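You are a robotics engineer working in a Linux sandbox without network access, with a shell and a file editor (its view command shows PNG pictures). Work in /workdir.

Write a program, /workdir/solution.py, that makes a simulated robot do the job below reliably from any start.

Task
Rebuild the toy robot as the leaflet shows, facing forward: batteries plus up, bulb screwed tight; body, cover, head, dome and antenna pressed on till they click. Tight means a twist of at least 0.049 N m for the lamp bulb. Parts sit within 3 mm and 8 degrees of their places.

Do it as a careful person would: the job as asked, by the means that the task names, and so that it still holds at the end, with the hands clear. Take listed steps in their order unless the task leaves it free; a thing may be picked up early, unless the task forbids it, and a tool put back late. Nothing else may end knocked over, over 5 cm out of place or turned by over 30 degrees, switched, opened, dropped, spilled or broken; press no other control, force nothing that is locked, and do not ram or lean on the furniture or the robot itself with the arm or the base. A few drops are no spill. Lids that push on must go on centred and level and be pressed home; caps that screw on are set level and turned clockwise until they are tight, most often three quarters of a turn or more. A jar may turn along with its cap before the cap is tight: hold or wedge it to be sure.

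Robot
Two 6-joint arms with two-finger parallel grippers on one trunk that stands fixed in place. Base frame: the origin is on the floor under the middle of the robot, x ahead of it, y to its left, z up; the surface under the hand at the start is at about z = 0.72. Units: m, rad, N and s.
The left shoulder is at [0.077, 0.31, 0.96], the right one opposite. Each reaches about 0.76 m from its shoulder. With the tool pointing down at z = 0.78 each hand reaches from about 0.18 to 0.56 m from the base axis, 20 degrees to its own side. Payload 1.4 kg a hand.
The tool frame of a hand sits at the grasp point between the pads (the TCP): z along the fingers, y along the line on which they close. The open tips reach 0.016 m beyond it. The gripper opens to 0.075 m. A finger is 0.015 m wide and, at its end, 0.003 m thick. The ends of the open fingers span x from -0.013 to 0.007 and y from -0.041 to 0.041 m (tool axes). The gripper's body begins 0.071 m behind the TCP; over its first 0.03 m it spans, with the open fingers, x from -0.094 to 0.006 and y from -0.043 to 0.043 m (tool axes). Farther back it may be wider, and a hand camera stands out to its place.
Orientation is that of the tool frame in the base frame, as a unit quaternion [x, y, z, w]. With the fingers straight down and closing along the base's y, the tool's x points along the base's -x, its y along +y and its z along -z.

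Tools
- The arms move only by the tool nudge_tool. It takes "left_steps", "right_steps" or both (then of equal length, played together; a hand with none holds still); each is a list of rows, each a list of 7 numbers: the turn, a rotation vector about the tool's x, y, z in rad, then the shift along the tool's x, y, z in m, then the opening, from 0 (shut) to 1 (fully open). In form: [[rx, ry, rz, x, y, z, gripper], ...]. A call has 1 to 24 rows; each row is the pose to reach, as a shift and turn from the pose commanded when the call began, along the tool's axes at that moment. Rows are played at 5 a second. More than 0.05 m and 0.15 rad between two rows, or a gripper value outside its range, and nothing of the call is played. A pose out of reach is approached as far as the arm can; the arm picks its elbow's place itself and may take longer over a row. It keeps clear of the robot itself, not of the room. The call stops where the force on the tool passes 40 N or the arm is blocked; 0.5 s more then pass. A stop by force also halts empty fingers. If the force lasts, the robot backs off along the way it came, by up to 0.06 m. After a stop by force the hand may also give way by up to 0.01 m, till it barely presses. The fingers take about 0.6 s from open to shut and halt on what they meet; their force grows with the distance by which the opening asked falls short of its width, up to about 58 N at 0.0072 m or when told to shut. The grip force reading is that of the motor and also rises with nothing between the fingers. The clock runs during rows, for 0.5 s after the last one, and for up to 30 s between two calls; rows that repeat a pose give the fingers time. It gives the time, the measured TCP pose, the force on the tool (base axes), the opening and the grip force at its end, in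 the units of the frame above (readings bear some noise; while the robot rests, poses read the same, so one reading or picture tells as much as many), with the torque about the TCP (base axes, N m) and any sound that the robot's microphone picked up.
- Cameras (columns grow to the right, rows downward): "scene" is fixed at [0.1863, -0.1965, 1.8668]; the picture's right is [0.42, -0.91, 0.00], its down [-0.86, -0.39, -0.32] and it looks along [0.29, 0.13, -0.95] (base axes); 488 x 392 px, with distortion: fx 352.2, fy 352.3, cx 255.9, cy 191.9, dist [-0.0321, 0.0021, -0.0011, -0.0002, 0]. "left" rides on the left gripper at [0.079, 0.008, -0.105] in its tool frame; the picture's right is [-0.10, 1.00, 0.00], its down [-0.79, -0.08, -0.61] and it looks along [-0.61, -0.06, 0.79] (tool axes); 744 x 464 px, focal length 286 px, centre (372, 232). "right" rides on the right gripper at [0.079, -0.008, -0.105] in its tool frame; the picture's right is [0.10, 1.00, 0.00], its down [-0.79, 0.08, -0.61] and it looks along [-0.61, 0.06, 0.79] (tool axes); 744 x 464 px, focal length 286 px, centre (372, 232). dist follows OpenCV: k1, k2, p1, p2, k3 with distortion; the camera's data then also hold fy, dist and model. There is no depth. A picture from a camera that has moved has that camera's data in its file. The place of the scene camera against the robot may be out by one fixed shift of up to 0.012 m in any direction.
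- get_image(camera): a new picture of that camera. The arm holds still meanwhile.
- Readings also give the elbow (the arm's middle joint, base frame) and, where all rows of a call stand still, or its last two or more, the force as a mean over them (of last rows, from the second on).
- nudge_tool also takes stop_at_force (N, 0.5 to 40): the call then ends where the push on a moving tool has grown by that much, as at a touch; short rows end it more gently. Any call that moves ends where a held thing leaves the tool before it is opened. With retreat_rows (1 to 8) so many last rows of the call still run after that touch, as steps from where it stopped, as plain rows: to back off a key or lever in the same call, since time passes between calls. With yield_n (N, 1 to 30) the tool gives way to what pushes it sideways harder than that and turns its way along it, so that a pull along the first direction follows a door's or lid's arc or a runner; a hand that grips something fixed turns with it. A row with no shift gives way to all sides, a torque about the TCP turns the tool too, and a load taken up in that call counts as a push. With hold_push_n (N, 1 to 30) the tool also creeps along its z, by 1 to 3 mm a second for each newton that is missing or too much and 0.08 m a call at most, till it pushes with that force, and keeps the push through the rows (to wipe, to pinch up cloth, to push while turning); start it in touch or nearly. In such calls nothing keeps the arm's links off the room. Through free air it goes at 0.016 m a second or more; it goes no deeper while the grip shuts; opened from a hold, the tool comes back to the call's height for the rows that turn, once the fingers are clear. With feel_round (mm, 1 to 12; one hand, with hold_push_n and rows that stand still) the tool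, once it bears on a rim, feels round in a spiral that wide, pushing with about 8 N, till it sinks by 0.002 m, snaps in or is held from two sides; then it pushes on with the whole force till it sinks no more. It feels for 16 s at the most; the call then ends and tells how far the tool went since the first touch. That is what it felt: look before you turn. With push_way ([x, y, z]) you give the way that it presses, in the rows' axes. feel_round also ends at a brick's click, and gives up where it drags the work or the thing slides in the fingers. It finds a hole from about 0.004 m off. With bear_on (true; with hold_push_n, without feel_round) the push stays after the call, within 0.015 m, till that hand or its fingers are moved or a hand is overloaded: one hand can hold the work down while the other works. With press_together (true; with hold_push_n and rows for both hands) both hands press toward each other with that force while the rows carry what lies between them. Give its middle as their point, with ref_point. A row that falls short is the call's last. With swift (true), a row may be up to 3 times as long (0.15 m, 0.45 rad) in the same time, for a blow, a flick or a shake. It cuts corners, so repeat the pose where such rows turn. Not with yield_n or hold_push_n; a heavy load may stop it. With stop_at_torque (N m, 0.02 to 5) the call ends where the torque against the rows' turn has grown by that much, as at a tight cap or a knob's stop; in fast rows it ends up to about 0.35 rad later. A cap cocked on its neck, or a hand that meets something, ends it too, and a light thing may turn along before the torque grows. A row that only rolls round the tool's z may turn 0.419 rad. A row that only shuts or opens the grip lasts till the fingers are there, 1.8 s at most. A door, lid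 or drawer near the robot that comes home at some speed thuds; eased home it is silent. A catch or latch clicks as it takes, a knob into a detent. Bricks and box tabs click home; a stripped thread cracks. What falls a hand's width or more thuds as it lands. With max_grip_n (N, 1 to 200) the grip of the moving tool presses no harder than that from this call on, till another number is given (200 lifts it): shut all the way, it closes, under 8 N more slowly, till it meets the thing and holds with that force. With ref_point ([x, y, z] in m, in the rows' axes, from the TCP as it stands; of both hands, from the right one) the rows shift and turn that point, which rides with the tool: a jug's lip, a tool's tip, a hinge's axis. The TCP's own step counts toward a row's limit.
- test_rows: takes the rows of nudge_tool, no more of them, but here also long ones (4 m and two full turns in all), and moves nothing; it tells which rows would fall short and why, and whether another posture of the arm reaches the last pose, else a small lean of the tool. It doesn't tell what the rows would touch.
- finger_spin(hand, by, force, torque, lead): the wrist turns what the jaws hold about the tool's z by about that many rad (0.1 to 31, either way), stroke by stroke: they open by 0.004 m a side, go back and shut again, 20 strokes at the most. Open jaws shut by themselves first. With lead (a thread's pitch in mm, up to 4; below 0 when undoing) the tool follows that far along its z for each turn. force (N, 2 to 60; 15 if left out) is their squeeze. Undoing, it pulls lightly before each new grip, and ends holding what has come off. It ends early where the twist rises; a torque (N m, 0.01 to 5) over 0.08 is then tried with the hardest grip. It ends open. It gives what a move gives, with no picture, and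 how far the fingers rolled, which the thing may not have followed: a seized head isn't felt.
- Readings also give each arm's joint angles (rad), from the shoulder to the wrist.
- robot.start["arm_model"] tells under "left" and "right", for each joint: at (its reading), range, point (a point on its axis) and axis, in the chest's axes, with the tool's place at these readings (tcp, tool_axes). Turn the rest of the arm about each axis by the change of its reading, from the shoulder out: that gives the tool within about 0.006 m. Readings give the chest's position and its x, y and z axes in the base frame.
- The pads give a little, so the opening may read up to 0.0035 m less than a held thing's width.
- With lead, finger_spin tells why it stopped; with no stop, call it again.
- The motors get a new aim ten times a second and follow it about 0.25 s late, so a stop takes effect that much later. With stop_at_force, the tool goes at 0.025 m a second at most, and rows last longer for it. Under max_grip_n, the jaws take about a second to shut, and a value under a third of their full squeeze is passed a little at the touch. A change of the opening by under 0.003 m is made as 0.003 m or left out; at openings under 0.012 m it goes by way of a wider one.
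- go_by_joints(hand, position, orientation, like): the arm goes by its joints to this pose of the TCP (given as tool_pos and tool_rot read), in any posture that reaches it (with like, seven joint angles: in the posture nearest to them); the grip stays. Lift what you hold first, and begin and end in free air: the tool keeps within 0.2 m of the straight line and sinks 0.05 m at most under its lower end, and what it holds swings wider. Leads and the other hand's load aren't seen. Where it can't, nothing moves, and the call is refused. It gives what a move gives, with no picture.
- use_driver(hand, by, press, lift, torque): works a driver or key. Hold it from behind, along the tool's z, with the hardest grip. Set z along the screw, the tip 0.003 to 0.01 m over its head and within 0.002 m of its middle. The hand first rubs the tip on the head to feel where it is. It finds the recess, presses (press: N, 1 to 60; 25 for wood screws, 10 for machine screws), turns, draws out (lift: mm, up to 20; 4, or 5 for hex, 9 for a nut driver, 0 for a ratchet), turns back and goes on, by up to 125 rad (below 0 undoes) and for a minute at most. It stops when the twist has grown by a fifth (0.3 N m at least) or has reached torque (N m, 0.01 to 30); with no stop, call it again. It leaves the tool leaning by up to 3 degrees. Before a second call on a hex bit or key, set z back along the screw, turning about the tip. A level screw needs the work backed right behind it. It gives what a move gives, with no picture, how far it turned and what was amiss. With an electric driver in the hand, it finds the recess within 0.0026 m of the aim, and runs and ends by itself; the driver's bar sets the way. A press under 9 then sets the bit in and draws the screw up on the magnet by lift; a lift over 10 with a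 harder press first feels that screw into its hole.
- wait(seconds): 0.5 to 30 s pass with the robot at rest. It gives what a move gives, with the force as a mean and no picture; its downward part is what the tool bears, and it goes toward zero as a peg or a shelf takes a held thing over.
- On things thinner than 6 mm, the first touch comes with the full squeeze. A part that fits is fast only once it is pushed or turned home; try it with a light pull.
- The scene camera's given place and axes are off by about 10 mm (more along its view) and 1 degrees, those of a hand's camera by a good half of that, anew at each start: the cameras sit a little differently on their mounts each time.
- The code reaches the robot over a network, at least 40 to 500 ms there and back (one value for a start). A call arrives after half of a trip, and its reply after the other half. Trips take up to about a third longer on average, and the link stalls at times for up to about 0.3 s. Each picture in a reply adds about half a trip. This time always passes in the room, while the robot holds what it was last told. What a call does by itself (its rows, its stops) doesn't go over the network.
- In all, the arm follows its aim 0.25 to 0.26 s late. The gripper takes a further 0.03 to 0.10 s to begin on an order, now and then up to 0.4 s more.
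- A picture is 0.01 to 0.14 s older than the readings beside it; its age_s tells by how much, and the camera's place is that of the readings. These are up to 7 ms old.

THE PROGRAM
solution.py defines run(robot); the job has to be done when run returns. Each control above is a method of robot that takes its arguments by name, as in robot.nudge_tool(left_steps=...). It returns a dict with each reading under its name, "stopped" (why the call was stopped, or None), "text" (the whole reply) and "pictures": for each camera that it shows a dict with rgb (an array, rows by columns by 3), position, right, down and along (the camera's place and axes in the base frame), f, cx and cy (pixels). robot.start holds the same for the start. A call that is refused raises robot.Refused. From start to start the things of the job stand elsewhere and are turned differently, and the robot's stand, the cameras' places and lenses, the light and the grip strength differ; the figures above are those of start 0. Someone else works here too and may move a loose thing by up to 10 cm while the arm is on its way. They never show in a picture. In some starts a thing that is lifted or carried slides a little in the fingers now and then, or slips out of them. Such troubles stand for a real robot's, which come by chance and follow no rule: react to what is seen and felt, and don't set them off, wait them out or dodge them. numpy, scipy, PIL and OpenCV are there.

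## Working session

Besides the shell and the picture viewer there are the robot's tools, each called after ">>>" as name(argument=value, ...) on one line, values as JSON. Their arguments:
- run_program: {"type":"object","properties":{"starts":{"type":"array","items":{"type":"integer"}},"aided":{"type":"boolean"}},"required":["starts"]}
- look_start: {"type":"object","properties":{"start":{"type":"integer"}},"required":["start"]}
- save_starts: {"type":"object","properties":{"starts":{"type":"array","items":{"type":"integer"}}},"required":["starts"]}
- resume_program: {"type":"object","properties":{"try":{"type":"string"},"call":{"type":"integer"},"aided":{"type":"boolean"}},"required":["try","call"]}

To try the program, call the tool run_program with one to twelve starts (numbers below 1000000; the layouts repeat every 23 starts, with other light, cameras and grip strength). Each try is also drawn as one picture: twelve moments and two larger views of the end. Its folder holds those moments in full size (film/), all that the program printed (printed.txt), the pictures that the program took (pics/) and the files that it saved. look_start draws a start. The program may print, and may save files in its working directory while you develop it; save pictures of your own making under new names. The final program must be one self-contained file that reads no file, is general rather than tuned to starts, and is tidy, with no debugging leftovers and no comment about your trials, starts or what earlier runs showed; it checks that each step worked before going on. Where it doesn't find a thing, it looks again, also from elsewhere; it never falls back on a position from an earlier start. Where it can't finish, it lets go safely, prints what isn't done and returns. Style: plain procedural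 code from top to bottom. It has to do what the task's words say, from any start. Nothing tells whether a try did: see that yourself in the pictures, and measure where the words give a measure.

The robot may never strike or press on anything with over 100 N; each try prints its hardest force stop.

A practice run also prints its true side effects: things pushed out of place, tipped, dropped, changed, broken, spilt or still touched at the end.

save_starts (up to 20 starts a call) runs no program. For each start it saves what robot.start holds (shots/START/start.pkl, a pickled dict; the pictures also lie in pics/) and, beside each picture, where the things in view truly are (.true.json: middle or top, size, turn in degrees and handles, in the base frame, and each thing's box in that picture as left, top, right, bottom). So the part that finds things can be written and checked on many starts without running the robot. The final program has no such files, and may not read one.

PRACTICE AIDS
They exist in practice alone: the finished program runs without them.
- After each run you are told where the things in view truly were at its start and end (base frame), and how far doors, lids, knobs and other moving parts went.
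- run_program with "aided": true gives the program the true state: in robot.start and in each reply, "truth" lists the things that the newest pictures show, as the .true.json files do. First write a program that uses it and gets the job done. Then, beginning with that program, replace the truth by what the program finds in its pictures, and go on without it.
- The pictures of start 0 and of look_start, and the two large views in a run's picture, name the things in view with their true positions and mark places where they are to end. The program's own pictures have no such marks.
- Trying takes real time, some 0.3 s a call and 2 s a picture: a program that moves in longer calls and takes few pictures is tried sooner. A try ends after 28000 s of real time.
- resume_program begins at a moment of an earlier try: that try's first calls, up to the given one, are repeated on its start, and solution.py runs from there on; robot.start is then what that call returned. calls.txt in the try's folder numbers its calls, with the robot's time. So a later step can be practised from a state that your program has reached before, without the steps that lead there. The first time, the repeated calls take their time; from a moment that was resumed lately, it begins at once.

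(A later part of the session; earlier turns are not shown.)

```bash
cd /workdir; cat src/h_plan.py
```

```text
# ---------------------------------------------------------------- Choosing grips, and stops on the table to change them

Z = 2
WORK = shift([0.32, -0.04, TABLE]) @ turn(2, -135 * DEG)  # where both hands reach the toy
STEPS = [  # the leaflet: a kind of part, what it goes on, its place there (mm) and its turn (degrees)
    ('base', 'room', (0, 0, 0), 0), ('leg', 'base', (20, 0, 30), 0), ('leg', 'base', (-20, 0, 30), 0), ('body', 'base', (0, 0, 80), 0),
    ('battery', 'body', (18, 5.3, 32.5), 0), ('battery', 'body', (-18, 5.3, 32.5), 0), ('panel', 'body', (0, -20.6, 22.5), 0),
    ('cover', 'body', (0, 0, 70), 0), ('arm', 'cover', (51.1, 0, -44), 0), ('arm', 'cover', (-51.1, 0, -44), 180),
    ('head', 'cover', (0, 0, 20), 0), ('bulb', 'head', (0, 0, 32), 0), ('dome', 'head', (0, 0, 40), 0), ('antenna', 'dome', (0, 0, 31), 0)]
HEADINGS = {STEPS[9]: -165 * DEG, STEPS[10]: -90 * DEG, STEPS[12]: -90 * DEG}  # to bring the far shoulder in reach, then to face the robot
ENTRY = dict(base=0, leg=64, body=14, battery=37.5, panel=47.5, cover=5, arm=16, head=10, bulb=8, dome=3, antenna=8)  # mm over the seat: first touch
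IN = dict(leg=61.5, body=12.3, battery=35.2, panel=45.2, cover=3.4, arm=13.9, head=8.8, bulb=5.8, dome=2.4, antenna=6.2)  # and: its foot is in
LET_GO = dict(leg=(0, 12, 24, 36), battery=(0, 8, 16), panel=(0, 8, 16))  # mm over the seat, for parts that slide home by themselves
CLICKS = ('body', 'cover', 'head', 'dome', 'antenna')
PRESSED_HELD = ('cover', 'head', 'antenna')  # the others are let go and then pressed on top
GRIPS = dict(  # the axis along which the jaws close, the width, a cost, and points for the pads' middle (mm)
    base=[(X, 48, 0, [(0, 0, 76)]), (X, 8, 0.7, [(20, 0, 76), (-20, 0, 76)]), (Y, 8, 1.5, [(20, 0, 76), (-20, 0, 76)])],
    leg=[(X, 26, 0, [(0, 0, 25), (0, 0, 37)]), (Y, 30, 0, [(0, 0, 25), (0, 0, 37)]), (Z, 50, 0.5, [(0, 0, 25)])],
    body=[(Y, 52.6, 0, [(x, 0, z) for x in (-30, 30) for z in (35, 52)]), (Z, 70, 0.5, [(0, 8, 35)]),
          (Z, 70, 0.8, [(x, 16, 35) for x in (-19, 0, 19)])],
    battery=[(X, 14.2, 0, [(0, 0, 38)]), (X, 14.2, 0.2, [(0, 0, 26)])],
    panel=[(Y, 4, 0, [(0, 0, 52)]), (X, 49.6, 0.6, [(0, 0, 50), (0, 0, 32)]), (X, 49.6, 2, [(0, -3, 46), (0, 3, 46)])],
    cover=[(Y, 52.4, 0, [(0, 0, 12)]), (X, 12, 0.6, [(0, 0, 25)]), (Y, 12, 0.6, [(0, 0, 25)]), (Y, 24, 2, [(-51, 0, 12), (51, 0, 12)])],
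    arm=[(Y, 18, 0, [(9, 0, 70), (21, 0, 70)]), (X, 40, 0.4, [(11, 0, 71)]), (Y, 15, 0.6, [(22.3, 0, 50)])],
    head=[(Y, 44, 0, [(0, 0, 22)]), (X, 56, 0.5, [(0, 0, 21.7)])],
    bulb=[(X, 14.6, 0, [(0, 0, 18)]), (Z, 29, 1, [(0, 0, 14.5)])],
    dome=[(X, 39.6, 0, [(0, 0, 14)]), (X, 13.6, 0.3, [(0, 0, 35)])],
    antenna=[(X, 11.6, 0, [(0, 0, 16.5)]), (X, 3.6, 1, [(0, 0, 28)]), (Z, 48, 2, [(0, 0, 24)])],
    rack=[(X, 22, 0, [(x, 65, z) for x in (-75, 30) for z in (60, 75)])])
PADS = [(-1, 2, 0), (-1, 9, 0.2), (-1, 11.5, 0.5), (3, 12, 0.8), (-4.5, 12, 0.8)]  # where that point lies on the pads (x, z), and a cost
SLIM = ('leg', 'battery', 'panel', 'cover', 'arm', 'bulb', 'antenna')  # kinds that may be held at the very tips
RESTS = dict(  # the ways in which a kind may be put down
    base=[UP], leg=[UP, (X, 90), (Y, 90)], body=WAYS['body'], battery=WAYS['battery'], panel=[(X, 90), (X, -90)], cover=WAYS['cover'],
    arm=[(X, 90), (X, -90)], head=WAYS['head'], bulb=[(X, 90)], dome=[UP, (X, 90)], antenna=[(X, 90)])
SPOTS = [(0.33, 0.13), (0.33, -0.21), (0.33, 0.21), (0.32, -0.33), (0.41, 0.2), (0.40, -0.27), (0.33, -0.44), (0.41, 0.08), (0.48, -0.07),
         (0.3, 0.17), (0.3, -0.26), (0.3, 0.24), (0.3, -0.39), (0.48, -0.02), (0.3, -0.5)]
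LIFT, PICK = 0.03, 2.5


def seat_of(step):
    """A step's place in the frame of what it goes on."""
    kind, _, place, angle = step
    return WORK if kind == 'base' else shift(np.multiply(place, MM)) @ turn(2, angle * DEG)


def hover_of(kind, share=1.0):
    """Where a part waits, in the frame of its seat, with this share of the usual room."""
    return shift([0.008 * share * (kind == 'arm'), 0, ENTRY[kind] * MM + share * dict(dome=0.03, base=0.02, cover=0.02).get(kind, 0.012)])


def symmetries(kind):
    """The turns that leave a thing the same."""
    if kind == 'leg':
        return np.array([rise(0.025) @ turn(0, a) @ turn(2, b) @ rise(-0.025) for a in (0, np.pi) for b in (0, np.pi)])
    return turn(2, np.arange(0, 360, 15 if kind in ROUND else 360) * DEG)


def opening_for(width):
    return min(width + 7 * MM, 75 * MM)


@functools.cache
def grips_of(kind):
    """The poses of the tool on a thing, in its frame, and their widths and costs."""
    grips = []
    for axis, width, cost, points in GRIPS[kind]:
        closing = [turn(2, -np.pi / 2), np.eye(4), turn(0, np.pi / 2)][axis]
        for point, flip, (x, z, more) in itertools.product(points, (0, np.pi), PADS[:5 if kind in SLIM else 2]):
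            tools = shift(np.multiply(point, MM)) @ closing @ turn(1, np.arange(48) * 7.5 * DEG) @ turn(2, flip) @ shift([-x * MM, 0, -z * MM])
            gaps = [gap_to(model_of(kind), np.eye(4), placed(tools @ rise(-back), gripper_balls(round(opening))))
                    for back, opening in zip((0, 0.012, 0.025, 0.04), [width + 3] + [opening_for(width * MM) / MM] * 3)]
            grips += [(T, width * MM, cost + more) for T in tools[np.min(gaps, 0) > 0.3 * MM]]
    return [np.array(column) for column in zip(*grips)]


def from_above(tools):
    """Which poses of the tool keep its body and camera over the table, and do not point up."""
    heights = tools[..., 2, :] @ np.array([[0.088, 0, -0.116, 1], [-0.084, 0, -0.06, 1]]).T - [0.025, 0.009]
    return (heights.min(-1) > TABLE) & (tools[..., 2, 2] < np.sin(6 * DEG))


def costs_at(name, places, grips, widths, moves):
    """For each place (a set of equal poses of the thing), hand and grip: the cost of holding it there, and the best of the poses.

    The hand must be free to draw back, and to make the given moves in the room's frame.
    """
    cost = np.full(places.shape[:2] + (2, len(grips)), np.inf, np.float32)
    backs, held = back_of(kind_of(name), grips), frames[name]['on'] in SIDE
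    least_room, least_gap = (0.02, -1.5 * MM) if held or frames[name].get('awkward') else (0.05, 1 * MM)
    for k, poses in enumerate(places):
        tools = poses[:, None] @ grips
        index, tools = np.argwhere(from_above(tools)), tools[from_above(tools)]
        lean = np.arccos(np.clip(-tools[:, 2, 2], -1, 1))
        for h, hand in enumerate(SIDE):
            some = np.flatnonzero(leeway(backward(hand, tools)) > -0.02)
            stages = np.stack([tools[some], tools[some] @ rise(-backs[index[some, 1]])] + [move @ tools[some] for move in moves], 1)
            q = joints_for(hand, stages)
            room = (leeway(q) + [0, 0.1 if held else 0.035, *[0.035] * len(moves)]).min(1)
            shunned = sum((travel_of(q[:, 0], failed) < 0.07 for other, failed in now['failed'] if other == hand), np.zeros(len(q)))
            for width in np.unique(widths[index[some[room > least_room], 1]]):
                few = np.flatnonzero((room > least_room) & (widths[index[some, 1]] == width))
                balls = gripper_balls(round(opening_for(width) / MM))
                gap = gap_to_room(np.concatenate([placed(stages[few, 0], balls), arm_balls(hand, q[few, 0])], 1), [name])
                few, gap = few[gap > least_gap], gap[gap > least_gap]
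                if len(few):
                    later = np.concatenate([placed(stages[few, 1:], balls[::2]), arm_balls(hand, q[few, 1:])], 2)
                    gap = np.minimum(gap, gap_to_room(later, [name]).min(1) - 1 * MM)
                    pose_index, grip_index = index[some[few]].T
                    cost[k, pose_index, h, grip_index] = np.where(gap > least_gap, 2 * (gap < 1 * MM), np.inf) + 0.6 * (lean[some[few]] / (45 * DEG)) ** 2 \
                        + 1.5 * ramp(gap, 7 * MM, 1 * MM) ** 2 + ramp(room[few], 0.25, 0.05) ** 2 + shunned[few] ** 2
    return cost.min(1), cost.argmin(1)


def rests_for(name, most):
    """Sets of equal poses in which a thing could be put down on the free part of the table. A panel on its face is tipped over backward."""
    kind, places, reach = kind_of(name), [], np.hypot(*np.ptp(shape(name)['corners'], axis=0)[[0, 2]]) / 2
    balls = np.array([[(x, y, TABLE + 0.008, reach)] for x, y in SPOTS])
    about = [(other, where(other)) for other in known() if other != name] + [('base', WORK), ('shop', now.get('shop', rise(2.0)))]
    gaps = np.min([gap_to(shape(other), T, balls) for other, T in about], 0)
    ways = [(X, 90), (X, -12)] if kind == 'panel' and where(name)[2, 1] > 0.7 else RESTS[kind]
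    for k, way in itertools.product(np.argsort(-gaps, kind='stable')[:min(most, np.sum(gaps > 0.01))], ways):
        equal = symmetries(kind) if way == UP or kind not in ROUND else np.array([np.eye(4)] * 23 + [turn(2, np.pi)])
        places += [shift([*SPOTS[k], TABLE]) @ heading @ lying(kind, way) @ equal for heading in headings(kind, way, 22.5)]
    return np.array(places)


def carried(name):
    """A thing and, if it is a foam, all that lies or leans on it."""
    return [other for other in riding('room') if other == name or (name in FOAMS and np.any(
        np.all(np.abs(placed(inv(where(name)) @ where(other), thing_balls(other))[:, :2]) < [0.094, 0.089], 1)))]


def shortfall(name, useful):
    """About how far (m) a thing is from having one of the useful grips, given for each hand, in reach and clear of everything."""
    (grips, widths, _), equal, least = grips_of(kind_of(name)), symmetries(kind_of(name))[::3], 1.0
    for (h, hand), width in itertools.product(enumerate(SIDE), np.unique(widths)):
        tools = ((where(name) @ equal)[:, None] @ grips[useful[h] & (widths == width)]).reshape(-1, 4, 4)
        tools = tools[from_above(tools)]
        lacks = 0.1 * np.maximum(0.1 - leeway(joints_for(hand, tools)), 0)
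        best = np.argsort(lacks)[:400:2]
        if len(best) and lacks[best[0]] < least:
            balls = placed(tools[best], gripper_balls(round(opening_for(width) / MM)))
            grounded = np.min(balls[..., 2] - balls[..., 3], -1) < TABLE + 2 * MM
            least = min(least, np.min(lacks[best] + grounded + 6 * np.maximum(2 * MM - gap_to_room(balls, [name]), 0)))
    return least


def grip_cost(name, onward=0, others=(), move=np.eye(4)):
    """How hard a thing is to take and bring on as it lies, or would be if it or others were moved so. Over 20, it cannot be taken."""
    (grips, widths, extra), before = grips_of(kind_of(name)), beliefs()
    for other in others:
        frames[other]['pose'] = move @ frames[other]['pose']
    cost = costs_at(name, (where(name) @ symmetries(kind_of(name)))[None], grips, widths, [rise(LIFT)])[0][0]
    cost = np.min(cost + extra + onward)
    cost = cost if cost < np.inf else 25 + 400 * shortfall(name, np.zeros((2, len(grips))) + onward < np.inf)
    go_back_to(*before)
    return cost


def easiest(name, grips, width, moves, extra=0):
    """The cost, the hand and the grip, of those given, that suit a thing best where it stands."""
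    cost = costs_at(name, where(name)[None, None], grips, np.full(len(grips), width), moves)[0][0] + extra
    h, g = np.unravel_index(cost.argmin(), cost.shape)
    return cost[h, g], list(SIDE)[h], grips[g]


def slide_of(name, point, way, length):
    """The move that a thing on the table makes when it is pushed at a point. It turns only till the fingers slide along it."""
    middle = middle_of(name)
    lever = np.cross(point - middle, way)[2]
    angle = np.clip(length * lever / ((0.68 * shape(name)['radius']) ** 2 + lever ** 2), -15 * DEG, 15 * DEG)
    return shift(middle + (length - angle * lever) * way) @ turn(2, angle) @ shift(-middle)


def handles_of(name):
    """Where a thing can be pushed low down or hooked over an edge with shut fingers, or pulled by a post.

    Each comes with the point, the way, how far, poses for the tool, and the grip's width.
    """
    corners, fingers = apply(where(name), shape(name)['corners']), gripper_balls(0)
    low = TABLE + 0.007 if name in FOAMS else max(TABLE + 0.007, 0.6 * corners[:, 2].min() + 0.4 * corners[:, 2].max())
    ring = np.c_[cv2.boxPoints(cv2.minAreaRect(np.float32(corners[:, :2] / MM))) * MM, np.zeros(4)]
    tools = (turn(2, np.arange(12) * 30 * DEG)[:, None, None] @ turn(1, np.pi - np.array([0, 20, 35, 48, 60]) * DEG)[:, None]
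             @ turn(2, np.arange(4) * 90 * DEG) @ shift(-TIPS_END)).reshape(-1, 4, 4)
    shares, lengths = ([0.35, 0.5, 0.65], [0.022]) if name in FOAMS else ([0.14, 0.5, 0.86], [0.02, 0.04])
    for a, b in zip(ring, np.roll(ring, 1, 0)):
        way = unit(ring.mean(0) - (a + b) / 2)
        edge = corners[(corners - a) @ way < 0.02, 2].max()
        handles = [(share, low, 0.012, length) for share in shares for length in lengths]
        handles += [(share, edge - 0.011, 0.028, 0.045) for share in (0.3, 0.5, 0.7) if name in ('body', 'head') and way[0] < -0.65]
        for share, height, off, length in handles:
            point = a + share * (b - a) + [0, 0, height]
            starts = shift(point - off * way) @ tools
            before, after = (gap_to(shape(name), where(name), placed(shift(ahead * way) @ starts, fingers)) for ahead in (0, 0.02))
            yield point, way, length, inv(where(name)) @ starts[(before > 4 * MM) & ((after < 0) | (height == low))], -7 * MM
    for x, angle in itertools.product((-0.075, 0.03), (-50, 0, 50)) if name == 'rack' else []:
        grips, widths, _ = grips_of(name)
        yield apply(where(name), np.array([x, 0.065, 0.07])), -turn(2, angle * DEG)[:3, 0], 0.035, grips[grips[:, 0, 3] * x > 0], widths[0]


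def gap_between(name, T, other):
    """The gap between a thing at T and another where it is."""
    return min(gap_to(shape(other), where(other), placed(T, thing_balls(name))), gap_to(shape(name), T, placed(where(other), thing_balls(other))))


def strayed(name, move=np.eye(4)):
    """How far a thing is from its place before the first shove, or would be after a move, as a share of 5 cm or of 30 degrees."""
    T = inv(frames[name].get('origin', where(name))) @ move @ where(name)
    return max(np.linalg.norm(T[:2, 3]) / 0.05, abs(untwist(T)[2]) / (30 * DEG))


def shoves_of(name):
    """The shoves that a thing on the table allows. It costs more to push other loose parts along, or a foam so far that it has to go back."""
    neighbours = [other for other in known() if other not in carried(name) and name not in carried(other)]
    for point, way, length, grips, width in [] if is_sunk(name) else handles_of(name):
        move = slide_of(name, point, way, length)
        met = [other for other in neighbours
               if gap_between(name, move @ where(name), other) < min(gap_between(name, where(name), other), 0.004) - 0.003]
        far = strayed(name, move) if name in FOAMS else 0
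        if len(grips) and not any(other in FOAMS or 'step' in frames[other] for other in met) and far < 1.6:
            cost, hand, grip = easiest(name, grips, width, [shift(way * (length + 0.008))])
            travel = length + max(gap_to(shape(name), np.eye(4), placed(grip, gripper_balls(0))), 0)
            if cost < np.inf:
                cost = 0.4 * cost + 4 * len(met) + 6 * (far > 0.75)
                yield dict(cost=cost, hand=hand, grip=grip, width=width, way=way, travel=travel, move=move, met=met)


def shove_cost(cost_if, name, shove):
    """What a shove costs and leaves to do. It may well fall short and not turn the thing as it should, so it had better lead toward the robot."""
    travel = apply(shove['move'], middle_of(name)) - middle_of(name)
    return shove['cost'] + 40 * travel[0] + 0.7 * cost_if(carried(name), shove['move']) + 0.3 * cost_if(carried(name), shift(0.65 * travel))


def way_out(name, step):
    """The best way to a thing that is hard to grip: another part to set aside, or a thing and a shove for it. None if nothing helps."""
    near = [other for other in riding('room') if other != name and 'step' not in frames[other]
            and np.linalg.norm(middle_of(other) - middle_of(name)) < 0.13 + shape(other)['radius']]
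    kind, (grips, widths, extra) = kind_of(name), grips_of(kind_of(name))
    from_under = (np.abs((where(name) @ grips)[:, 2, 1]) > 0.7) & (kind not in ROUND)
    cost_if = functools.partial(grip_cost, name, onward_costs(name, step, grips, widths, extra, np.inf)[0] + np.where(from_under, np.inf, 0))
    better, ways = cost_if() - 0.5, []
    for other in near:
        gone = cost_if([other], rise(1.0))
        if other in FOAMS and (gone < better or name in carried(other)):
            ways += [(shove_cost(cost_if, other, shove), (other, shove)) for shove in shoves_of(other)]
        elif gone < better and RESTS[kind_of(other)]:
            ways += [(gone + 0.4 * grip_cost(other), (other, None))]
    ways = [way for way in ways if way[0] < better] + [(better + 12 * (better > 20), None)]
    ways += [(shove_cost(cost_if, name, shove) + 1, (name, shove)) for shove in shoves_of(name)]
    return min(ways, key=lambda way: way[0])[1]


def onward_costs(name, step, grips, widths, extra, start):
    """For each hand and grip: the cost of the rest of the way, the pose in which to leave the thing next, and whether that is over its seat."""
    kind, direct, targets = kind_of(name), np.full((2, len(grips)), np.inf), np.zeros((2, len(grips), 4, 4))
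    for height in np.multiply(LET_GO.get(kind, [0]), MM) if step else []:
        seat = where(step[1]) @ seat_of(step)
        places = seat @ rise(height) @ symmetries(kind)
        hover = seat @ hover_of(kind, 0.45 if frames[name]['on'] in SIDE else 1) @ rise(-height) @ inv(seat)
        cost, best = (a[0] for a in costs_at(name, places[None], grips, widths, [hover]))
        cost = cost + 20 * height + 1.2 * (kind in PRESSED_HELD) * ((places[best] @ grips)[..., 2, 2] > -np.cos(32 * DEG))
        targets[cost < direct], direct = places[best][cost < direct], np.minimum(cost, direct)
    value, places = direct, rests_for(name, 5) if (start + direct).min() > PICK + 2 else []
    if len(places):
        cost, best = costs_at(name, places, grips, widths, [rise(LIFT)])
        onward = np.zeros(len(places))
        for _ in range(4 if step else 0):
            onward = PICK + (cost + extra + value).min((1, 2))
            value = np.minimum(value, (cost + onward[:, None, None]).min(0))
        via = cost + onward[:, None, None]
        value, stop = np.minimum(direct, via.min(0)), via.argmin(0)
        targets[value < direct] = places[stop, np.take_along_axis(best, stop[None], 0)[0]][value < direct]
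    return value, targets, value == direct


def plan(name, step):
    """The next move toward a step's seat (with no step: out of the way), or None if there is none.

    It gives the cost, the hand, the grip and its width, and the pose in which to leave the thing: either on the table or over its seat.
    """
    kind, holder = kind_of(name), frames[name]['on']
    grips, widths, extra = grips_of(kind)
    if holder in SIDE:
        grips, widths, extra = np.r_[grips, [inv(frames[name]['pose'])]], np.r_[widths, frames[name]['width']], np.r_[extra, np.inf]
        start, turned = np.full((2, len(grips)), np.inf), np.zeros((2, len(grips)), int)
        start[list(SIDE).index(holder), -1] = 0
    else:
        start, turned = (a[0] for a in costs_at(name, (where(name) @ symmetries(kind))[None], grips, widths, [rise(LIFT)]))
        start = start + extra
    if start.min() == np.inf:
        return None
    value, targets, last = onward_costs(name, step, grips, widths, extra, start)
    h, g = np.unravel_index(np.argmin(start + value), start.shape)
    if start[h, g] + value[h, g] < np.inf:
        return dict(cost=start[h, g] + value[h, g], hand=list(SIDE)[h], grip=grips[g], width=widths[g], turn=symmetries(kind)[turned[h, g]],
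                    target=targets[h, g], last=last[h, g])
```

```bash
cd /workdir; cat src/j_run.py; sed -n 30,251p src/i_skills.py
```

```text
# ---------------------------------------------------------------- The job

def troubles():
    return RuntimeError, LookupError, np.linalg.LinAlgError, now['robot'].Refused


def survey():
    for hand, swings in (('left', [0, -24]), ('right', [-15, 12])):
        for q in lookouts(hand, swings):
            with contextlib.suppress(RuntimeError):
                go(hand, q, 75 * MM)
                look(hand)
        with contextlib.suppress(RuntimeError):
            go(hand, home(hand))


def sighted(kind):
    """A loose part of a kind that is known and proves to be there, or None. One that has been moved already comes first, then the nearest."""
    for name in sorted(loose(kind), key=lambda name: (-frames[name].get('handled', 0), middle_of(name)[0])):
        if trust_in(name) and inspect(name):
            return name
    return None


def locate(kind):
    """Finds a loose part: where it was, else round about there, else anywhere on the table."""
    name = sighted(kind)
    places = [middle_of(other) * [1, 1, 0] for other in loose(kind)]
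    grid = [np.array([x, y, 0]) for x in (0.28, 0.42, 0.56, 0.69) for y in np.arange(-0.5, 0.4, 0.14)]
    start = places[0] if places else np.array([0.55, 0.2 if kind in ('leg', 'battery', 'panel', 'body') else -0.3, 0])
    for k, place in enumerate(places + sorted(grid, key=lambda place: np.linalg.norm(place - start))):
        if name:
            break
        with contextlib.suppress(RuntimeError):
            look_at(place + [(x, y, TABLE + 0.02) for x in (-0.04, 0.04) for y in (-0.04, 0.04)], 0.25 if k < len(places) else 0.19, 20)
            name = sighted(kind)
    if not name:
        raise LookupError(f'no {kind} is to be seen')
    return name


def make_way(name, step):
    """Sets a neighbour aside, or gives the thing or a foam a shove. Tells whether there was such a thing to do."""
    other, push = way_out(name, step) or (None, None)
    if push:
        shove(other, **push)
    elif other and inspect(other):
        move = plan(other, None)
        if move:
            pick(other, move)
            set_aside(other)
    frames[name].update(fumbles=0, handled=1)
    return other is not None


def set_aside(name):
    move = not frames[name]['misses'] and plan(name, None)
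    if move:
        put_down(name, move['target'])
    else:
        put_back(name)


def advance(step):
    """Takes a part one move nearer to its seat."""
    kind, held = step[0], riding('left') + riding('right')
    if frames.get('base', {}).get('lost'):
        frames['base'].pop('step', None)
        frames['base']['trust'] = 0
        frames[locate('base')].update(step=STEPS[0], lost=False)
    if held and (kind_of(held[0]) != kind or frames[held[0]]['misses'] or frames[held[0]]['balked']):
        return set_aside(held[0])
    if step in HEADINGS and not held and abs(askew(HEADINGS[step])) > 5 * DEG and now['turns'] < 3:
        now['turns'] += 1
        return turn_toy(askew(HEADINGS[step]))
    name = held[0] if held else locate(kind)
    if not held:
        move = plan(name, step)
        if (move is None or frames[name]['fumbles'] > 1) and make_way(name, step):
            return
        if move is None:
            frames[name]['awkward'] = True
            raise RuntimeError(f'the {kind} cannot be gripped as it lies')
        pick(name, move)
    frames[name]['handled'] = 1
    move = plan(name, step)
    if move is None:
        set_aside(name)
    elif move['last'] and kind != 'base':
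        put_in(name, step, move['target'])
    else:
        put_down(name, move['target'])
        if move['last']:
            frames[name]['step'] = step


def finish(name, step):
    """Checks a part that has been put in, and presses or screws it if it needs that. Tells whether it is home."""
    kind, frame = step[0], frames[name]
    if kind == 'base':
        off = off_seat(name, step) if inspect(name) else np.ones(6)
        if np.abs(off[:3]).max() > 8 * DEG or np.abs(off[3:]).max() > 0.015:
            del frame['step']
        return 'step' in frame
    look_at_toy(name, kind in LET_GO or frame['reviews'] > 0)
    off = off_seat(name, step)
    if (kind in CLICKS and now['clicked']) or (frame.get('tight') and off[5] < 2 * MM):
        return True
    astray = frame['misses'] or np.abs(off[:3]).max() > 12 * DEG or np.abs(off[3:5]).max() > 4 * MM or off[5] > (ENTRY[kind] + 2) * MM
    if kind not in CLICKS + ('bulb',) and off[5] < 2.2 * MM and not astray:
        return True
    if frame['reviews'] < (2 if astray else kind in LET_GO):
        return review(name, step)
    if astray or frame['presses'] > 3:
        return unseat(name, step)
    frame.update(presses=frame['presses'] + 1, reviews=0)
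    if kind == 'bulb':
        frame['tight'] = screw_tight(name)
    else:
        (press_on_top if kind in CLICKS and kind != 'antenna' else press_by_grip)(name, step)
        disturb(name, 1, [0.5, 0.5, 2 if kind in CLICKS else 5])
    return False


def review(name, step):
    """Takes both cameras to new views of a part that does not seem to be in its seat."""
    frames[name]['reviews'] += 1
    for hand in (now['worker'], OTHER[now['worker']]):
        with contextlib.suppress(RuntimeError):
            watch_from_aside(hand, step, hand, [arms[OTHER[hand]]['q']])
    return False


def unseat(name, step):
    """Counts a part as loose again, unless a thread holds it."""
    if 'tight' in frames[name] and off_seat(name, step)[5] < 3 * MM:
        raise RuntimeError('the bulb does not get tight')
    frames[name]['lift'] = hover_of(step[0])[2, 3] - off_seat(name, step)[5]
    del frames[name]['step']
    move_onto('room', name)
    raise RuntimeError(f'the {step[0]} is not in its seat')


def make_fast(name, step):
    """From now on the part counts as a piece of the toy."""
    if step[0] != 'base':
        enter(name, step[1], seat_of(step), spread_about(np.eye(4), foot_of(step[0]), [0.4, 0.4, 1.2], [0.35, 0.35, 0.25]))
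    frames[name].update(home=True, rivals=[])
    now['clicked'] = False


def recover():
    """After a mishap: forgets what has left the jaws, and backs the hands off."""
    for hand, arm in arms.items():
        for name in riding(hand):
            if has_slipped(name):
                move_onto('room', name)
                frames[name].update(pose=rise(TABLE + 0.02 - middle_of(name)[2]) @ where(name), trust=0, best=0, misses=1)
        with contextlib.suppress(*troubles()):
            if not riding(hand) and arm['opening'] < arm['width'] - 1.5 * MM:
                set_jaws(hand, arm['width'] + 7 * MM)
            for k in range(3 if riding(hand) else 1):
                if gap_at(hand, arm['q'], False) < (0.02 if riding(hand) and not k else 0.008):
                    glide(hand, rise(LIFT) @ where(hand), 0.005) if riding(hand) else draw_back(hand)
    helper = OTHER[now['worker']]
    for hand in (helper, now['worker'], helper):
        with contextlib.suppress(*troubles()):
            if travel_of(arms[helper]['q'], home(helper)) > 0.03:
                go(hand, home(hand), beside=[])


def do_step(step):
    """Works at one step of the leaflet till it is done, or has failed too often or for too long."""
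    now['failed'], now['turns'], mishaps, begun = [], 0, 0, now['reply']['t']
    for _ in range(30):
        now['trying'] = []
        try:
            name = next((name for name in known() if frames[name].get('step') == step), None)
            if name is None:
                advance(step)
            elif finish(name, step):
                make_fast(name, step)
                return True
        except troubles() as trouble:
            print(f'Trouble: {trouble}.')
            now['failed'] += now['trying']
            mishaps += 6 if isinstance(trouble, LookupError) else 1
            recover()
            if mishaps > 11 or now['reply']['t'] > begun + 2000:
                break
    return False


def shove_back(foam):
    """Brings a foam that has been shoved far back toward its place. Tells whether it is near enough."""
    now['failed'] = []
    for _ in range(5):
        now['trying'] = []
        try:
            if foam not in frames or strayed(foam) < 0.8:
                return True
            if inspect(foam):
                push = min(shoves_of(foam), key=lambda push: strayed(foam, push['move']) + 0.02 * push['cost'], default=None)
                if push and strayed(foam, push['move']) < strayed(foam):
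                    shove(foam, **push)
        except troubles() as trouble:
            print(f'Trouble: {trouble}.')
            now['failed'] += now['trying']
            recover()
    return strayed(foam) < 1


def stand_clear():
    """Puts down whatever is held, or else lets it go just over the table, and takes both hands away."""
    for hand in SIDE:
        with contextlib.suppress(*troubles()):
            for name in riding(hand):
                set_aside(name)
        with contextlib.suppress(*troubles()):
            go(hand, home(hand))
            for name in riding(hand):
                with contextlib.suppress(RuntimeError):
                    glide(hand, rise(TABLE + 0.002 - placed(where(hand), hand_balls(hand))[:, 2].min()) @ where(hand), stop_at_force=12)
                let_go(name)
                go(hand, home(hand))


def run(robot):
    begin(robot)
    undone = [step[0] for step in STEPS]
    try:
        for hand in SIDE:
            calibrate_camera(hand)
        survey()
        undone = [step[0] for step in itertools.dropwhile(do_step, STEPS)]
        undone += [f'putting the {foam} back' for foam in FOAMS if not shove_back(foam)]
    except troubles() as trouble:
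        print(f'Trouble: {trouble}.')
    stand_clear()
    print('Not done: ' + ', '.join(undone) + '.' if undone else 'The toy robot is built.')
def landmarks(name):
    return apply(where(name), shape(name)['middle'] + 1.1 * (thing_balls(name)[:60:4, :3] - shape(name)['middle']))


def line_of_sight(hand, point):
    return (point - where(hand + ' camera')[:3, 3]) * [1, 1, 0]


def inspect(name):
    """Looks at a loose thing from close by, and from other sides if that leaves a doubt. Tells whether it was there."""
    across, shown = None, False
    for _ in range(3):
        hand, scores = look_at(landmarks(name), 0.125 + shape(name)['radius'], 40, across)
        shown = shown or scores[name] > 0
        if trust_in(name) < 0.55:
            return False
        if shown and not frames[name]['rivals'] and not front_in_doubt(name) and doubt_of(name, hand) < 2.5 * MM and trust_in(name) > 0.7:
            break
        across = where(name)[:3, [0, 2]].T if front_in_doubt(name) else line_of_sight(hand, middle_of(name))
    if not shown:
        frames[name].update(trust=0, misses=1)
    return shown


def widest_opening(name, tool, width):
    """As wide an opening as there is room for round a thing."""
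    for opening in np.minimum(width + np.array([18, 12]) * MM, 75 * MM):
        balls = placed(np.array([tool, tool @ rise(-0.015)]), gripper_balls(round(opening / MM)))
        balls[..., 2] = np.maximum(balls[..., 2], TABLE + 0.006 + balls[..., 3])
        if gap_to_room(balls, [name]).min() > 2.5 * MM:
            return opening
    return opening_for(width)


def watch(hand, name):
    """Looks at a thing that the hand is about to touch, and at its neighbours. It must be where it was."""
    before = where(name)
    near = [other for other in known() if other != name and np.linalg.norm(middle_of(other) - middle_of(name)) < 0.13]
    if look(hand, [name] + near)[name] and frames[name]['misses'] and 'step' not in frames[name]:
        raise RuntimeError(f'the {kind_of(name)} is not where it was')
    moved = np.linalg.norm(apply(before, shape(name)['corners']) - apply(where(name), shape(name)['corners']), axis=1).max()
    if moved > 0.012 + 0.05 * shape(name)['radius']:
        raise RuntimeError(f'the {kind_of(name)} has moved')


def surround(name, hand, grip, width):
    """Gets the open jaws round a thing. Where they have little room, they try a little to either side too."""
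    kind, opening = kind_of(name), widest_opening(name, where(name) @ grip, width)
    claim(hand, where(name) @ grip, rise(-PRESSED * ('step' in frames[name] and kind != 'bulb')) @ where(name) @ grip)
    go(hand, joints_for(hand, where(name) @ grip @ rise(-back_of(kind, grip))), opening)
    watch(hand, name)
    slack, depth = (opening - width) / 2 / MM, depth_of(kind, grip)
    for aside in (0, 1.3, -1.3)[:3 if slack < 5 else 1]:
        before = grip @ shift([0, aside * MM, -depth - 0.003])
        bring(hand, where(name) @ before, TIPS, 3, 0.45 * slack, 2)
        if slack < 5:
            watch(hand, name)
            bring(hand, where(name) @ before, TIPS, 2.5, 0.3 * slack, 3)
            bring(hand, where(name) @ before @ rise(min(depth, 0.005)), TIPS, 2.5, 0.45 * slack, 2)
        glide(hand, where(name) @ grip, 0.004)
        if np.linalg.norm(miss_of(hand, where(name) @ grip, TIPS)[3:]) < 0.007:
            return bring(hand, where(name) @ grip, TIPS, 4, [2, 2, 1.2 if kind in SLIM else 2.5], 2 + is_sunk(name))
        glide(hand, where(name) @ grip @ rise(-depth - 0.012), 0.005)
        touch(name, 3)
        watch(hand, name)
    raise RuntimeError(f'the fingers did not get round the {kind}')


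def touch(name, amount):
    """A thing, or the toy that it is on, may have moved by about so many mm and degrees."""
    mover, moved = might_move(name)
    loosen(mover, moved * (amount / 5) ** 2)


def take_hold(name, hand, grip, width):
    """Shuts the jaws on a thing. On an arm they must read no wider than it is, or they have caught its post as well."""
    surround(name, hand, grip, width)
    opening, excess = arms[hand]['opening'], 0 if kind_of(name) == 'arm' and is_sunk(name) else 2.5 * MM
    set_jaws(hand, 0, max_grip_n=SQUEEZE.get(kind_of(name), 25))
    if not -min(4.5 * MM, 0.75 * width) < arms[hand]['width'] - width < excess:
        set_jaws(hand, opening)
        frames[name]['resting'] = False
        disturb(name, 15, 6)
        raise RuntimeError(f'the jaws did not shut squarely on the {kind_of(name)}')
    disturb(name, 3, 1.5)
    move_onto(hand, name)
    frames[name].update(width=arms[hand]['width'], resting=False, fumbles=0, awkward=False, balked=False)
    assume(hand, name, inv(grip), apply(grip, TIPS), [1, 1e3, 1.5], [1e3, 0.3, 1e3])


def has_slipped(name):
    return arms[frames[name]['on']]['width'] < max(frames[name]['width'] - 3.5 * MM, 0.4 * frames[name]['width'])


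def sight_held(name, views, doubted=False):
    """Measures how a thing sits in the jaws. It must be there, and about as it was."""
    kind, before = kind_of(name), frames[name]['pose']
    if has_slipped(name):
        raise RuntimeError(f'the {kind} has slipped from the jaws')
    score = sight_part(name, views, doubted)
    if frames[name]['misses']:
        frames[name]['pose'] = before
        raise RuntimeError(f'the {kind} cannot be made out in the jaws')
    change = untwist(shift(-TIPS) @ frames[name]['pose'] @ inv(before) @ shift(TIPS))
    if np.linalg.norm(change[:3]) > 22 * DEG or np.linalg.norm(change[3:]) > 0.012:
        raise RuntimeError(f'the {kind} sits another way in the jaws')
    return score


def check_hold(name):
    """Looks at a held thing afresh, for it may have slid."""
    hand = frames[name]['on']
    loosen(name, play_in_jaws(name, 2, 1.3))
    return sight_held(name, {hand: take_view(hand)})


def is_lifted(foam, hand):
    """Whether a picture shows a foam raised off the table."""
    model, view, eye = shape(foam), take_view(hand), where(hand + ' camera')
    prior, others = spread_about(where(foam), model['middle'], 4, 6), screens_round(hand, foam)
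    fits = [fit_near(view, model, inv(eye) @ rise(height) @ where(foam), prior, others) for height in (0, LIFT / 2, LIFT)]
    found = fits[np.argmax([found['score'] - 0.04 * k for k, found in enumerate(fits)])]
    lift = apply(eye @ found['pose'], model['corners']) - apply(where(foam), model['corners'])
    return found['score'] > FOUND and found['shown'] > 40 and lift[:, 2].max() > 7 * MM


def pick(name, move):
    """Takes a thing and lifts it. If it jams in its foam, it is let go again."""
    hand, foams = move['hand'], [foam for foam in FOAMS if foam in frames and is_sunk(name) and name in carried(foam)]
    frames[name]['fumbles'] += 1
    relabel(name, move['turn'])
    frames[name]['rivals'] = [(inv(move['turn']) @ S @ move['turn'], lag) for S, lag in frames[name].get('rivals') or []]
    take_hold(name, hand, move['grip'], move['width'])
    frames[name]['taken'] = where(hand)
    above = rise(max(LIFT, frames[name].pop('lift', 0))) @ where(hand)
    glide(hand, above, 0.005)
    if miss_of(hand, above, TIPS)[5] > 0.007:
        dip(hand, TIPS, -miss_of(hand, above, TIPS)[5])
    if any(miss_of(hand, above, TIPS)[5] > 0.012 or is_lifted(foam, hand) for foam in foams):
        glide(hand, frames[name]['taken'], 0.004)
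        let_go(name)
        raise RuntimeError(f'the {kind_of(name)} is jammed in its foam')
    check_hold(name)


def let_go(name, parent='room'):
    """Opens the jaws and draws the hand back."""
    hand = frames[name]['on']
    move_onto(parent, name)
    open_up(hand, name, frames[name]['width'])


def open_up(hand, name, width):
    relax(hand)
    set_jaws(hand, min(widest_opening(name, where(hand), width + 1 * MM), width + 13 * MM))
    disturb(name, 3, 1.5)
    draw_back(hand, back_of(kind_of(name), inv(where(name)) @ where(hand)))


def draw_back(hand, back=0.035):
    """Takes the hand back along its fingers, or as near to that as it can go."""
    tool = where(hand)
    for T in (tool @ rise(-back), rise(0.4 * back) @ tool @ rise(-0.6 * back), rise(back) @ tool):
        if leeway(joints_for(hand, T)) > 0:
            return glide(hand, T, 0.006)


def put_down(name, target):
    hand = frames[name]['on']
    claim(hand, target @ inv(frames[name]['pose']))
    go(hand, joints_for(hand, rise(0.022) @ target @ inv(frames[name]['pose'])))
    check_hold(name)
    glide(hand, rise(-0.002) @ target @ inv(frames[name]['pose']), 0.004)
    let_go(name)
    look(hand)


def put_back(name):
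    """Lets a held thing go where it was taken."""
    hand, tool = frames[name]['on'], frames[name]['taken']
    claim(hand, tool)
    go(hand, joints_for(hand, rise(LIFT) @ tool))
    bring(hand, rise(0.018) @ tool, TIPS, 2, 0.7, 3)
    glide(hand, tool, 0.003)
    let_go(name)
    disturb(name, 8, 5)
    look(hand)


def shove(name, hand, grip, width, way, travel, move, met, **_):
    """Pushes a thing along the table with the shut fingers, or pulls it in a grip."""
    if width > 0:
        surround(name, hand, grip, width)
        set_jaws(hand, 0, max_grip_n=25)
    else:
        claim(hand, where(name) @ grip, shift(way * travel) @ where(name) @ grip)
        go(hand, joints_for(hand, where(name) @ grip @ rise(-back_of(kind_of(name), grip))), 0)
        watch(hand, name)
        bring(hand, where(name) @ grip, TIPS_END, 4, 1.8, 2)
    start, middle = where(name) @ grip, middle_of(name)
    push_along(hand, shift(way * (travel + 2 * MM)) @ start, way)
    share = np.clip(miss_of(hand, start, TIPS_END)[3:] @ -way / travel, 0, 1)
    move = shift(middle) @ twist(share * untwist(shift(-middle) @ move @ shift(middle))) @ shift(-middle)
    frames[name].setdefault('origin', where(name))
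    for other in carried(name) + met:
        frames[other].update(pose=move @ frames[other]['pose'], resting=False, fumbles=0)
        disturb(other, [2, 2, 7], [7, 7, 2])
    if width > 0:
        set_jaws(hand, width + 0.018)
    else:
        glide(hand, shift(-0.008 * way) @ where(hand), 0.005)
    draw_back(hand, 0.05)
    look(hand)
    inspect(name)


# ---------------------------------------------------------------- Putting parts in and making them fast

TIGHT = 0.07  # N m; well over the twist that makes the bulb tight
ASIDES = [[(0, 0)] * 3, [(0, 0), (0.7, 0), (-0.7, 0), (0, 0.7), (0, -0.7)], [(0, 0), (1, 1), (-1, -1), (1, -1), (-1, 1)]]  # mm
```

```bash
cd /workdir; cat dev/t_plan.py; cat dev/harness.py; ls runs | awk -F_start '{ if ($2 % 23 == 17) print $0 }'; ls shots | tr '\n' ' '
```

```text
"""[ONLY=kinds DX= DROP=n SEED=] t_plan.py layouts...  offline planner; DROP puts the part at random"""
exec(compile(open('/workdir/dev/full.py').read(),'/workdir/dev/full.py','exec'));exec(open('/workdir/dev/tools.py').read());exec(open('/workdir/dev/layout.py').read())
def lean(T): return np.degrees(np.arccos(-T[2,2]))
ERR=int(os.environ.get('ERR',0));only=os.environ.get('ONLY');DROP=int(os.environ.get('DROP',0));ch=np.random.default_rng(int(os.environ.get('SEED',0)))
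def solve(n,step):
    o='';p=plan(n,step)
    for k in range(9):
        if p: break
        w=way_out(n,step)
        if not w:
            if frames[n].get('awkward'): break
            frames[n]['awkward']=True;o+='AWK ';p=plan(n,step);continue
        if w[1]:
            s=w[1];m=middle_of(w[0]);frames[w[0]].setdefault('origin',where(w[0]))
            d=untwist(shift(-m)@s['move']@shift(m))
            if ERR: d=d*np.r_[[ch.uniform(.6,1.2)]*3,[ch.uniform(.75,1.1)]*3]+[0,0,ch.normal(0,3)*DEG,*ch.normal(0,.002,2),0]
            for x in carried(w[0])+s['met']: frames[x]['pose']=shift(m)@twist(d)@shift(-m)@where(x)
            if w[0]==n and not is_sunk(n):
                c=apply(where(n),shape(n)['corners']);g=ground_under(placed(where(n),thing_balls(n))[:,:3])
                if g.max()<TABLE+.001 and n=='body': frames[n]['pose']=shift([*middle_of(n)[:2],TABLE])@turn(2,np.arctan2(where(n)[1,0],where(n)[0,0]))@lying('body',(X,90))
            o+=f"{'PULL' if s['width']>0 else 'PUSH'} {w[0]} {np.round(s['way'][:2],1)} c{s['cost']:.1f} "
        else:
            p=plan(w[0],None);o+=f"PARK {w[0]} "
            if p: frames[w[0]]['pose']=p['target']
        p=plan(n,step)
    if not p: return o+'NONE'
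    o+=f"{p['cost']:.1f}";frames[n]['awkward']=False
    for k in range(6):
        o+=f" {p['hand'][0]}{p['width']*1e3:.0f}:{lean(where(n)@p['turn']@p['grip']):.0f}>{lean(p['target']@p['grip']):.0f}"
        if p['last']: break
        frames[n]['pose']=p['target'];p=plan(n,step)
        if not p: return o+' LOST'
    return o
def drop(n):
    kind=kind_of(n)
    while True:
        way=WAYS[kind][ch.integers(len(WAYS[kind]))]
        if (way==UP and kind in('panel','arm','bulb')) or (kind=='arm' and way==(Y,90)): continue
        x,y=ch.uniform(.27,.6),ch.uniform(-.42,.26);yaw=ch.uniform(0,360)
        T=shift([x,y,0])@turn(2,yaw*DEG)@lying(kind,way);g=ground_under(apply(T,shape(n)['corners']))
        if np.ptp(g): continue
        T=rise(g[0])@T
        if min(gap_to(shape(o),where(o),placed(rise(.002)@T,thing_balls(n))) for o in known() if o!=n)>0.001: frames[n]['pose']=T;return f'{way} {x:.3f} {y:.3f} {yaw:.0f} z{g[0]:.3f}'
if __name__=='__main__':
  for s in map(int,sys.argv[1:]):
    load(s);D=shift([float(os.environ.get('DX',0)),0,0]) if not ERR else shift([ch.uniform(-.022,.022),ch.uniform(-.012,.012),0]);[frames[n].update(pose=D@where(n)) for n in known()];now['shop']=D@now['shop'];[errors.update({h+' offset':ERR*ch.normal(0,[.7,.7,.7,2.5,2.5,2.5])*DEG}) for h in SIDE];t0=time.process_time();out=[];done=set()
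    for step in STEPS:
        if step in HEADINGS:
            m=shift(middle_of('base'));M=m@turn(2,askew(HEADINGS[step]))@inv(m)
            for x in done: frames[x]['pose']=M@where(x)
        names=sorted([n for n in known() if kind_of(n)==step[0] and n not in done],key=lambda n:middle_of(n)[0])
        if not names: n=[p for p in PARTS if kind_of(p)==step[0] and p not in frames][0];enter(n,'room',np.eye(4),spread(1,1));out.append('-')
        else:
            n=names[0]
            if not only or step[0] in only:
                for k in range(DROP):
                    b=beliefs();d=drop(n);print(s,n,d,'|',solve(n,step),flush=True);go_back_to(*b);[frames[x].pop('origin',0) for x in known()]
                if not DROP: out.append(f'{step[0][:4]} {solve(n,step)}')
        done.add(n);frames[n]['step']=step;frames[n]['pose']=where(step[1])@seat_of(step)
    for f in FOAMS:
        for k in range(5):
            if f not in frames or strayed(f)<.8: break
            push=min(shoves_of(f), key=lambda push: strayed(f, push['move']) + 0.02 * push['cost'], default=None)
            if push: out.append(f"BACK {f} {strayed(f):.2f}>{strayed(f,push['move']):.2f}");frames[f]['pose']=push['move']@where(f)
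    print(s,np.round(D[:2,3]*1e3),np.round(np.degrees([errors[h+' offset'][3] for h in SIDE])),'cpu%.0f'%(time.process_time()-t0),' | '.join(out),{f:round(strayed(f)*50) for f in FOAMS if 'origin' in frames[f]},flush=True)
"""dev harness: logging, checkpoints, overlays.  exec'd after full.py and tools.py.  FIRST/LAST step, RESUME=(folder, step) set before."""
import traceback,builtins,resource
LOG=open('log.txt','w',buffering=1);REC=[];CALLS=[0];TRUTH={};LASTPIC={};DEPTH=[0]
def log(*a): builtins.print(f"[{CALLS[0]} {now['reply'].get('t',0):.0f}s]"+' '*DEPTH[0],*a,file=LOG)
TROUBLES=[]
def print(*a): log('PRINT',*a);TROUBLES.append(1)
def fm(v): return '['+' '.join('%.1f'%x for x in np.r_[np.array(v[:3])/DEG,np.array(v[3:])/MM])+']'
def lean(T): return np.degrees(np.arccos(np.clip(-T[2,2],-1,1)))
class Proxy:
    def __init__(s,robot): s.robot=robot;s.Refused=robot.Refused;s.start=robot.start
    def __getattr__(s,n):
        def f(**k):
            before={h:(arms[h]['aim'].copy(),arms[h]['q'].copy(),arms[h]['bias'].copy()) for h in arms}
            try: r=getattr(s.robot,n)(**k)
            except s.Refused as e: log('REFUSED',n,e);raise
            CALLS[0]+=1
            if n=='get_image':
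                LASTPIC[k['camera']]=r['pictures'][k['camera']]['rgb']
                TRUTH['now']=truth_list(r.get('truth'))
            REC.append((CALLS[0],n,k,{a:b for a,b in r.items() if a not in('pictures','text')},before,WHO[-1]))
            keys=('t:','left_','right_','chest','left joints','right joints')
            extra=[l for l in r['text'].split('\n') if l.strip() and not l.startswith(keys)]
            if extra and n!='get_image': log('TEXT',n,' / '.join(extra)[:400])
            return r
        return f
WHO=[''];CUR=[None]
def wrap(fname,after=None,before=None):
    f=globals()[fname]
    def g(*a,**k):
        if before: log(fname,before(*a,**k))
        WHO.append(fname);DEPTH[0]+=bool(before)
        try: r=f(*a,**k)
        finally: WHO.pop();DEPTH[0]-=bool(before)
        if after: log(fname+':',after(r,*a,**k))
        return r
    globals()[fname]=g
def vs_truth(n):
    c=[t for t in TRUTH.get('now',[]) if t[0]==kind_of(n)]
    if not c or n not in frames: return ''
    t=min(c,key=lambda t:np.linalg.norm(t[1]-middle_of(n)));y,tl=yaw_tilt(where(n))
    return f"est {np.round(middle_of(n)*1e3).astype(int).tolist()} y{y:.0f} t{tl:.0f} true {np.round(t[1]*1e3).astype(int).tolist()} y{t[2]:.0f} t{t[3]:.0f}"
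_take_view=take_view;LASTVIEW={}
def take_view(h):
    v=_take_view(h);LASTVIEW[h]=dict(f=v['f'],centre=v['centre'],size=v['size'],call=CALLS[0]);v['scores']={};return v
SNAP={}
def snap(r,h,names=None):
    SNAP[LASTVIEW[h]['call']]=(h,LASTVIEW[h],{n:where(n) for n in known()+['left','right','left camera','right camera']},{x:arms[x]['width'] for x in SIDE},r)
    return f"{h[0]} "+' '.join(f'{n}={v:.2f}' for n,v in r.items() if v)
wrap('look',snap)
_sight=sight
def sight(v,h,n):
    r=_sight(v,h,n);v['scores'][n]=r or 0;return r
_sight_part=sight_part
def sight_part(n,views,*a):
    r=_sight_part(n,views,*a)
    log('look:',' | '.join(snap(v['scores'],h) for h,v in views.items()));return r
_try_poses=try_poses
def try_poses(n,views,poses):
    T=frames[n]['pose'];_try_poses(n,views,poses);c=shift(shape(n)['middle'])
    if frames[n]['pose'] is not T: log('try_poses',n,len(poses),'moved',fm(untwist(inv(T@c)@frames[n]['pose']@c)))
wrap('adopt',lambda r,v,h,n,f,*a:f"{n} q{quality(f):.2f} rivals {len(frames[n]['rivals'])} {vs_truth(n)}")
wrap('inspect',lambda r,n:f"{n} {r} doubt {doubt_of(n)*1e3:.1f} rivals {len(frames[n].get('rivals') or [])} {vs_truth(n)}",lambda n:n)
wrap('plan',lambda r,n,*a:r and f"{n} cost {r['cost']:.1f} {r['hand']} w{r['width']*1e3:.0f} lean {lean(where(n)@r['turn']@r['grip']):.0f}>{lean(r['target']@r['grip']):.0f} last {r['last']} to {np.round(r['target'][:3,3],3)} pad {np.round(r['grip'][:3,3]*1e3)}")
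wrap('take_hold',lambda r,n,h,g,w:f"width {arms[h]['width']*1e3:.1f}/{w*1e3:.1f} force {now['reply'][h+'_finger_force']} off {fm(untwist(frames[n]['pose']@g))}",lambda n,*a:n)
_check_hold=check_hold
def check_hold(n):
    T=frames[n]['pose'];r=_check_hold(n);log('check_hold',n,'%.2f'%r,'moved',fm(untwist(shift(-TIPS)@frames[n]['pose']@inv(T)@shift(TIPS))),'w%.1f'%(arms[frames[n]['on']]['width']*1e3),vs_truth(n));return r
wrap('glide',lambda r,h,T,*a,**k:fm(miss_of(h,T,TIPS))+f" F{now['reply'][h+'_ft_force']}")
_bring=bring
def bring(h,T,p,*a):
    m=miss_of(h,T,p);n=CALLS[0];WHO.append('bring');DEPTH[0]+=1
    try: _bring(h,T,p,*a)
    finally: WHO.pop();DEPTH[0]-=1
    if CALLS[0]>n: log('bring',CALLS[0]-n,fm(m),'>',fm(miss_of(h,T,p)))
wrap('inch')
wrap('go');wrap('aim_camera',lambda r,h,p,*a,**k:f"{h} dist {np.linalg.norm(where(h+' camera')[:3,3]-p.mean(0)):.3f} tilt {np.degrees(np.arccos(unit(where(h+' camera')[:3,3]-p.mean(0))[2])):.0f}")
wrap('look_at_toy',lambda r,n,*a:f"off {fm(off_seat(n,CUR[0]))} s{r:.2f} doubt {doubt_of(n,CUR[0][1])*1e3:.2f}")
wrap('dip',lambda r,h,p,d:f"{d*1e3:.1f} z {apply(where(h),p)[2]*1e3:.1f} F{now['reply'][h+'_ft_force']}")
wrap('press',lambda r,h,p,f,*a:f"{f} at {np.round(apply(where(h),p)*1e3,1)} lean {lean(where(h)):.1f} F{now['reply'][h+'_ft_force']}")
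wrap('turn_toy',lambda r,a:vs_truth('base'),lambda a:round(a/DEG))
wrap('twist_bulb',lambda r,h,n,a:f"{r} T{now['reply'][h+'_wrist_torque']} grip {now['reply'][h+'_finger_force']} {vs_truth(n)}")
for _n in ('put_down','put_in','let_go','put_back'): wrap(_n,lambda r,n,*a:vs_truth(n),lambda n,*a:n)
for _n in ('survey','recover','review','press_on_top','press_by_grip','stand_clear'): wrap(_n,None,lambda *a:'')
for _n in ('lead_in','lower_in','screw_tight','finish','make_way','locate'): wrap(_n,lambda r,*a:r,lambda *a:'')
wrap('way_out',lambda r,n,s:r and f"{n} -> {r[0]} "+(f"{r[1]['hand']} w{r[1]['width']*1e3:.0f} way {np.round(r[1]['way'],2)} travel {r[1]['travel']*1e3:.0f} cost {r[1]['cost']:.1f}" if r[1] else 'aside'))
wrap('shove',lambda r,n,**a:vs_truth(n),lambda n,**a:n+' '+vs_truth(n))
wrap('push_along',lambda r,h,g,w,*a:fm(miss_of(h,g,TIPS_END))+f" F{now['reply'][h+'_ft_force']}")
def save(tag):
    pickle.dump((CALLS[0],{k:v for k,v in now.items() if k not in('robot','reply')},arms,frames,errors),open(f'state_{tag}.pkl','wb'))
def restore(robot,path):
    CALLS[0],n,a,f,e=pickle.load(open(path,'rb'));now.clear();now.update(n,robot=robot,reply=robot.start);arms.update(a);frames.clear();frames.update(f);errors.update(e)
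    for k in dict(trying=[],failed=[]): now.setdefault(k,[])
    for fr in frames.values():
        for k,v in dict(fumbles=0,resting=False,rivals=[],home='step' in fr).items(): fr.setdefault(k,v)
    for h in SIDE: arms[h].setdefault('drag',np.zeros((2,6)));arms[h].setdefault('trail',[]);now['clicked']=False;now.setdefault('worker','left')
class Enough(Exception): pass
_do_step=do_step;SUMMARY=[]
def do_step(step,*a):
    i=STEPS.index(step);CUR[0]=step
    if i<FIRST: return True
    if i>LAST: raise Enough
    save(i);log('======== STEP',i,step);c=CALLS[0];t=now['reply']['t'] if 't' in now['reply'] else 0
    r=_do_step(step,*a);SUMMARY.append(f"{step[0][:3]}{'' if r else '!'}{CALLS[0]-c}{'*'*len(TROUBLES)}");TROUBLES.clear();save(i+1)
    return r
_run=run
def run(robot):
    global begin,calibrate_camera,survey
    try:
        if RESUME:
            keep=survey
            def once(): globals()['survey']=keep
            begin=lambda r:restore(r,RESUME.replace('*',os.getcwd().split('start')[-1]));calibrate_camera=lambda h:None;survey=once
        _run(Proxy(robot))
    except Enough: pass
    except Exception: log(traceback.format_exc());builtins.print(traceback.format_exc()[-300:])
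    finally:
        pickle.dump((REC,SNAP),open('rec.pkl','wb'))
        builtins.print(*SUMMARY,'cpu%.0f'%time.process_time(),'mem%d'%(resource.getrusage(0).ru_maxrss/1e3))
019_start17
022_start17
024_start40
026_start86
030_start201
033_start316
0 1 10 11 12 13 14 15 16 17 18 19 2 20 21 22 3 4 5 51 59 6 60 67 7 8 9 
```

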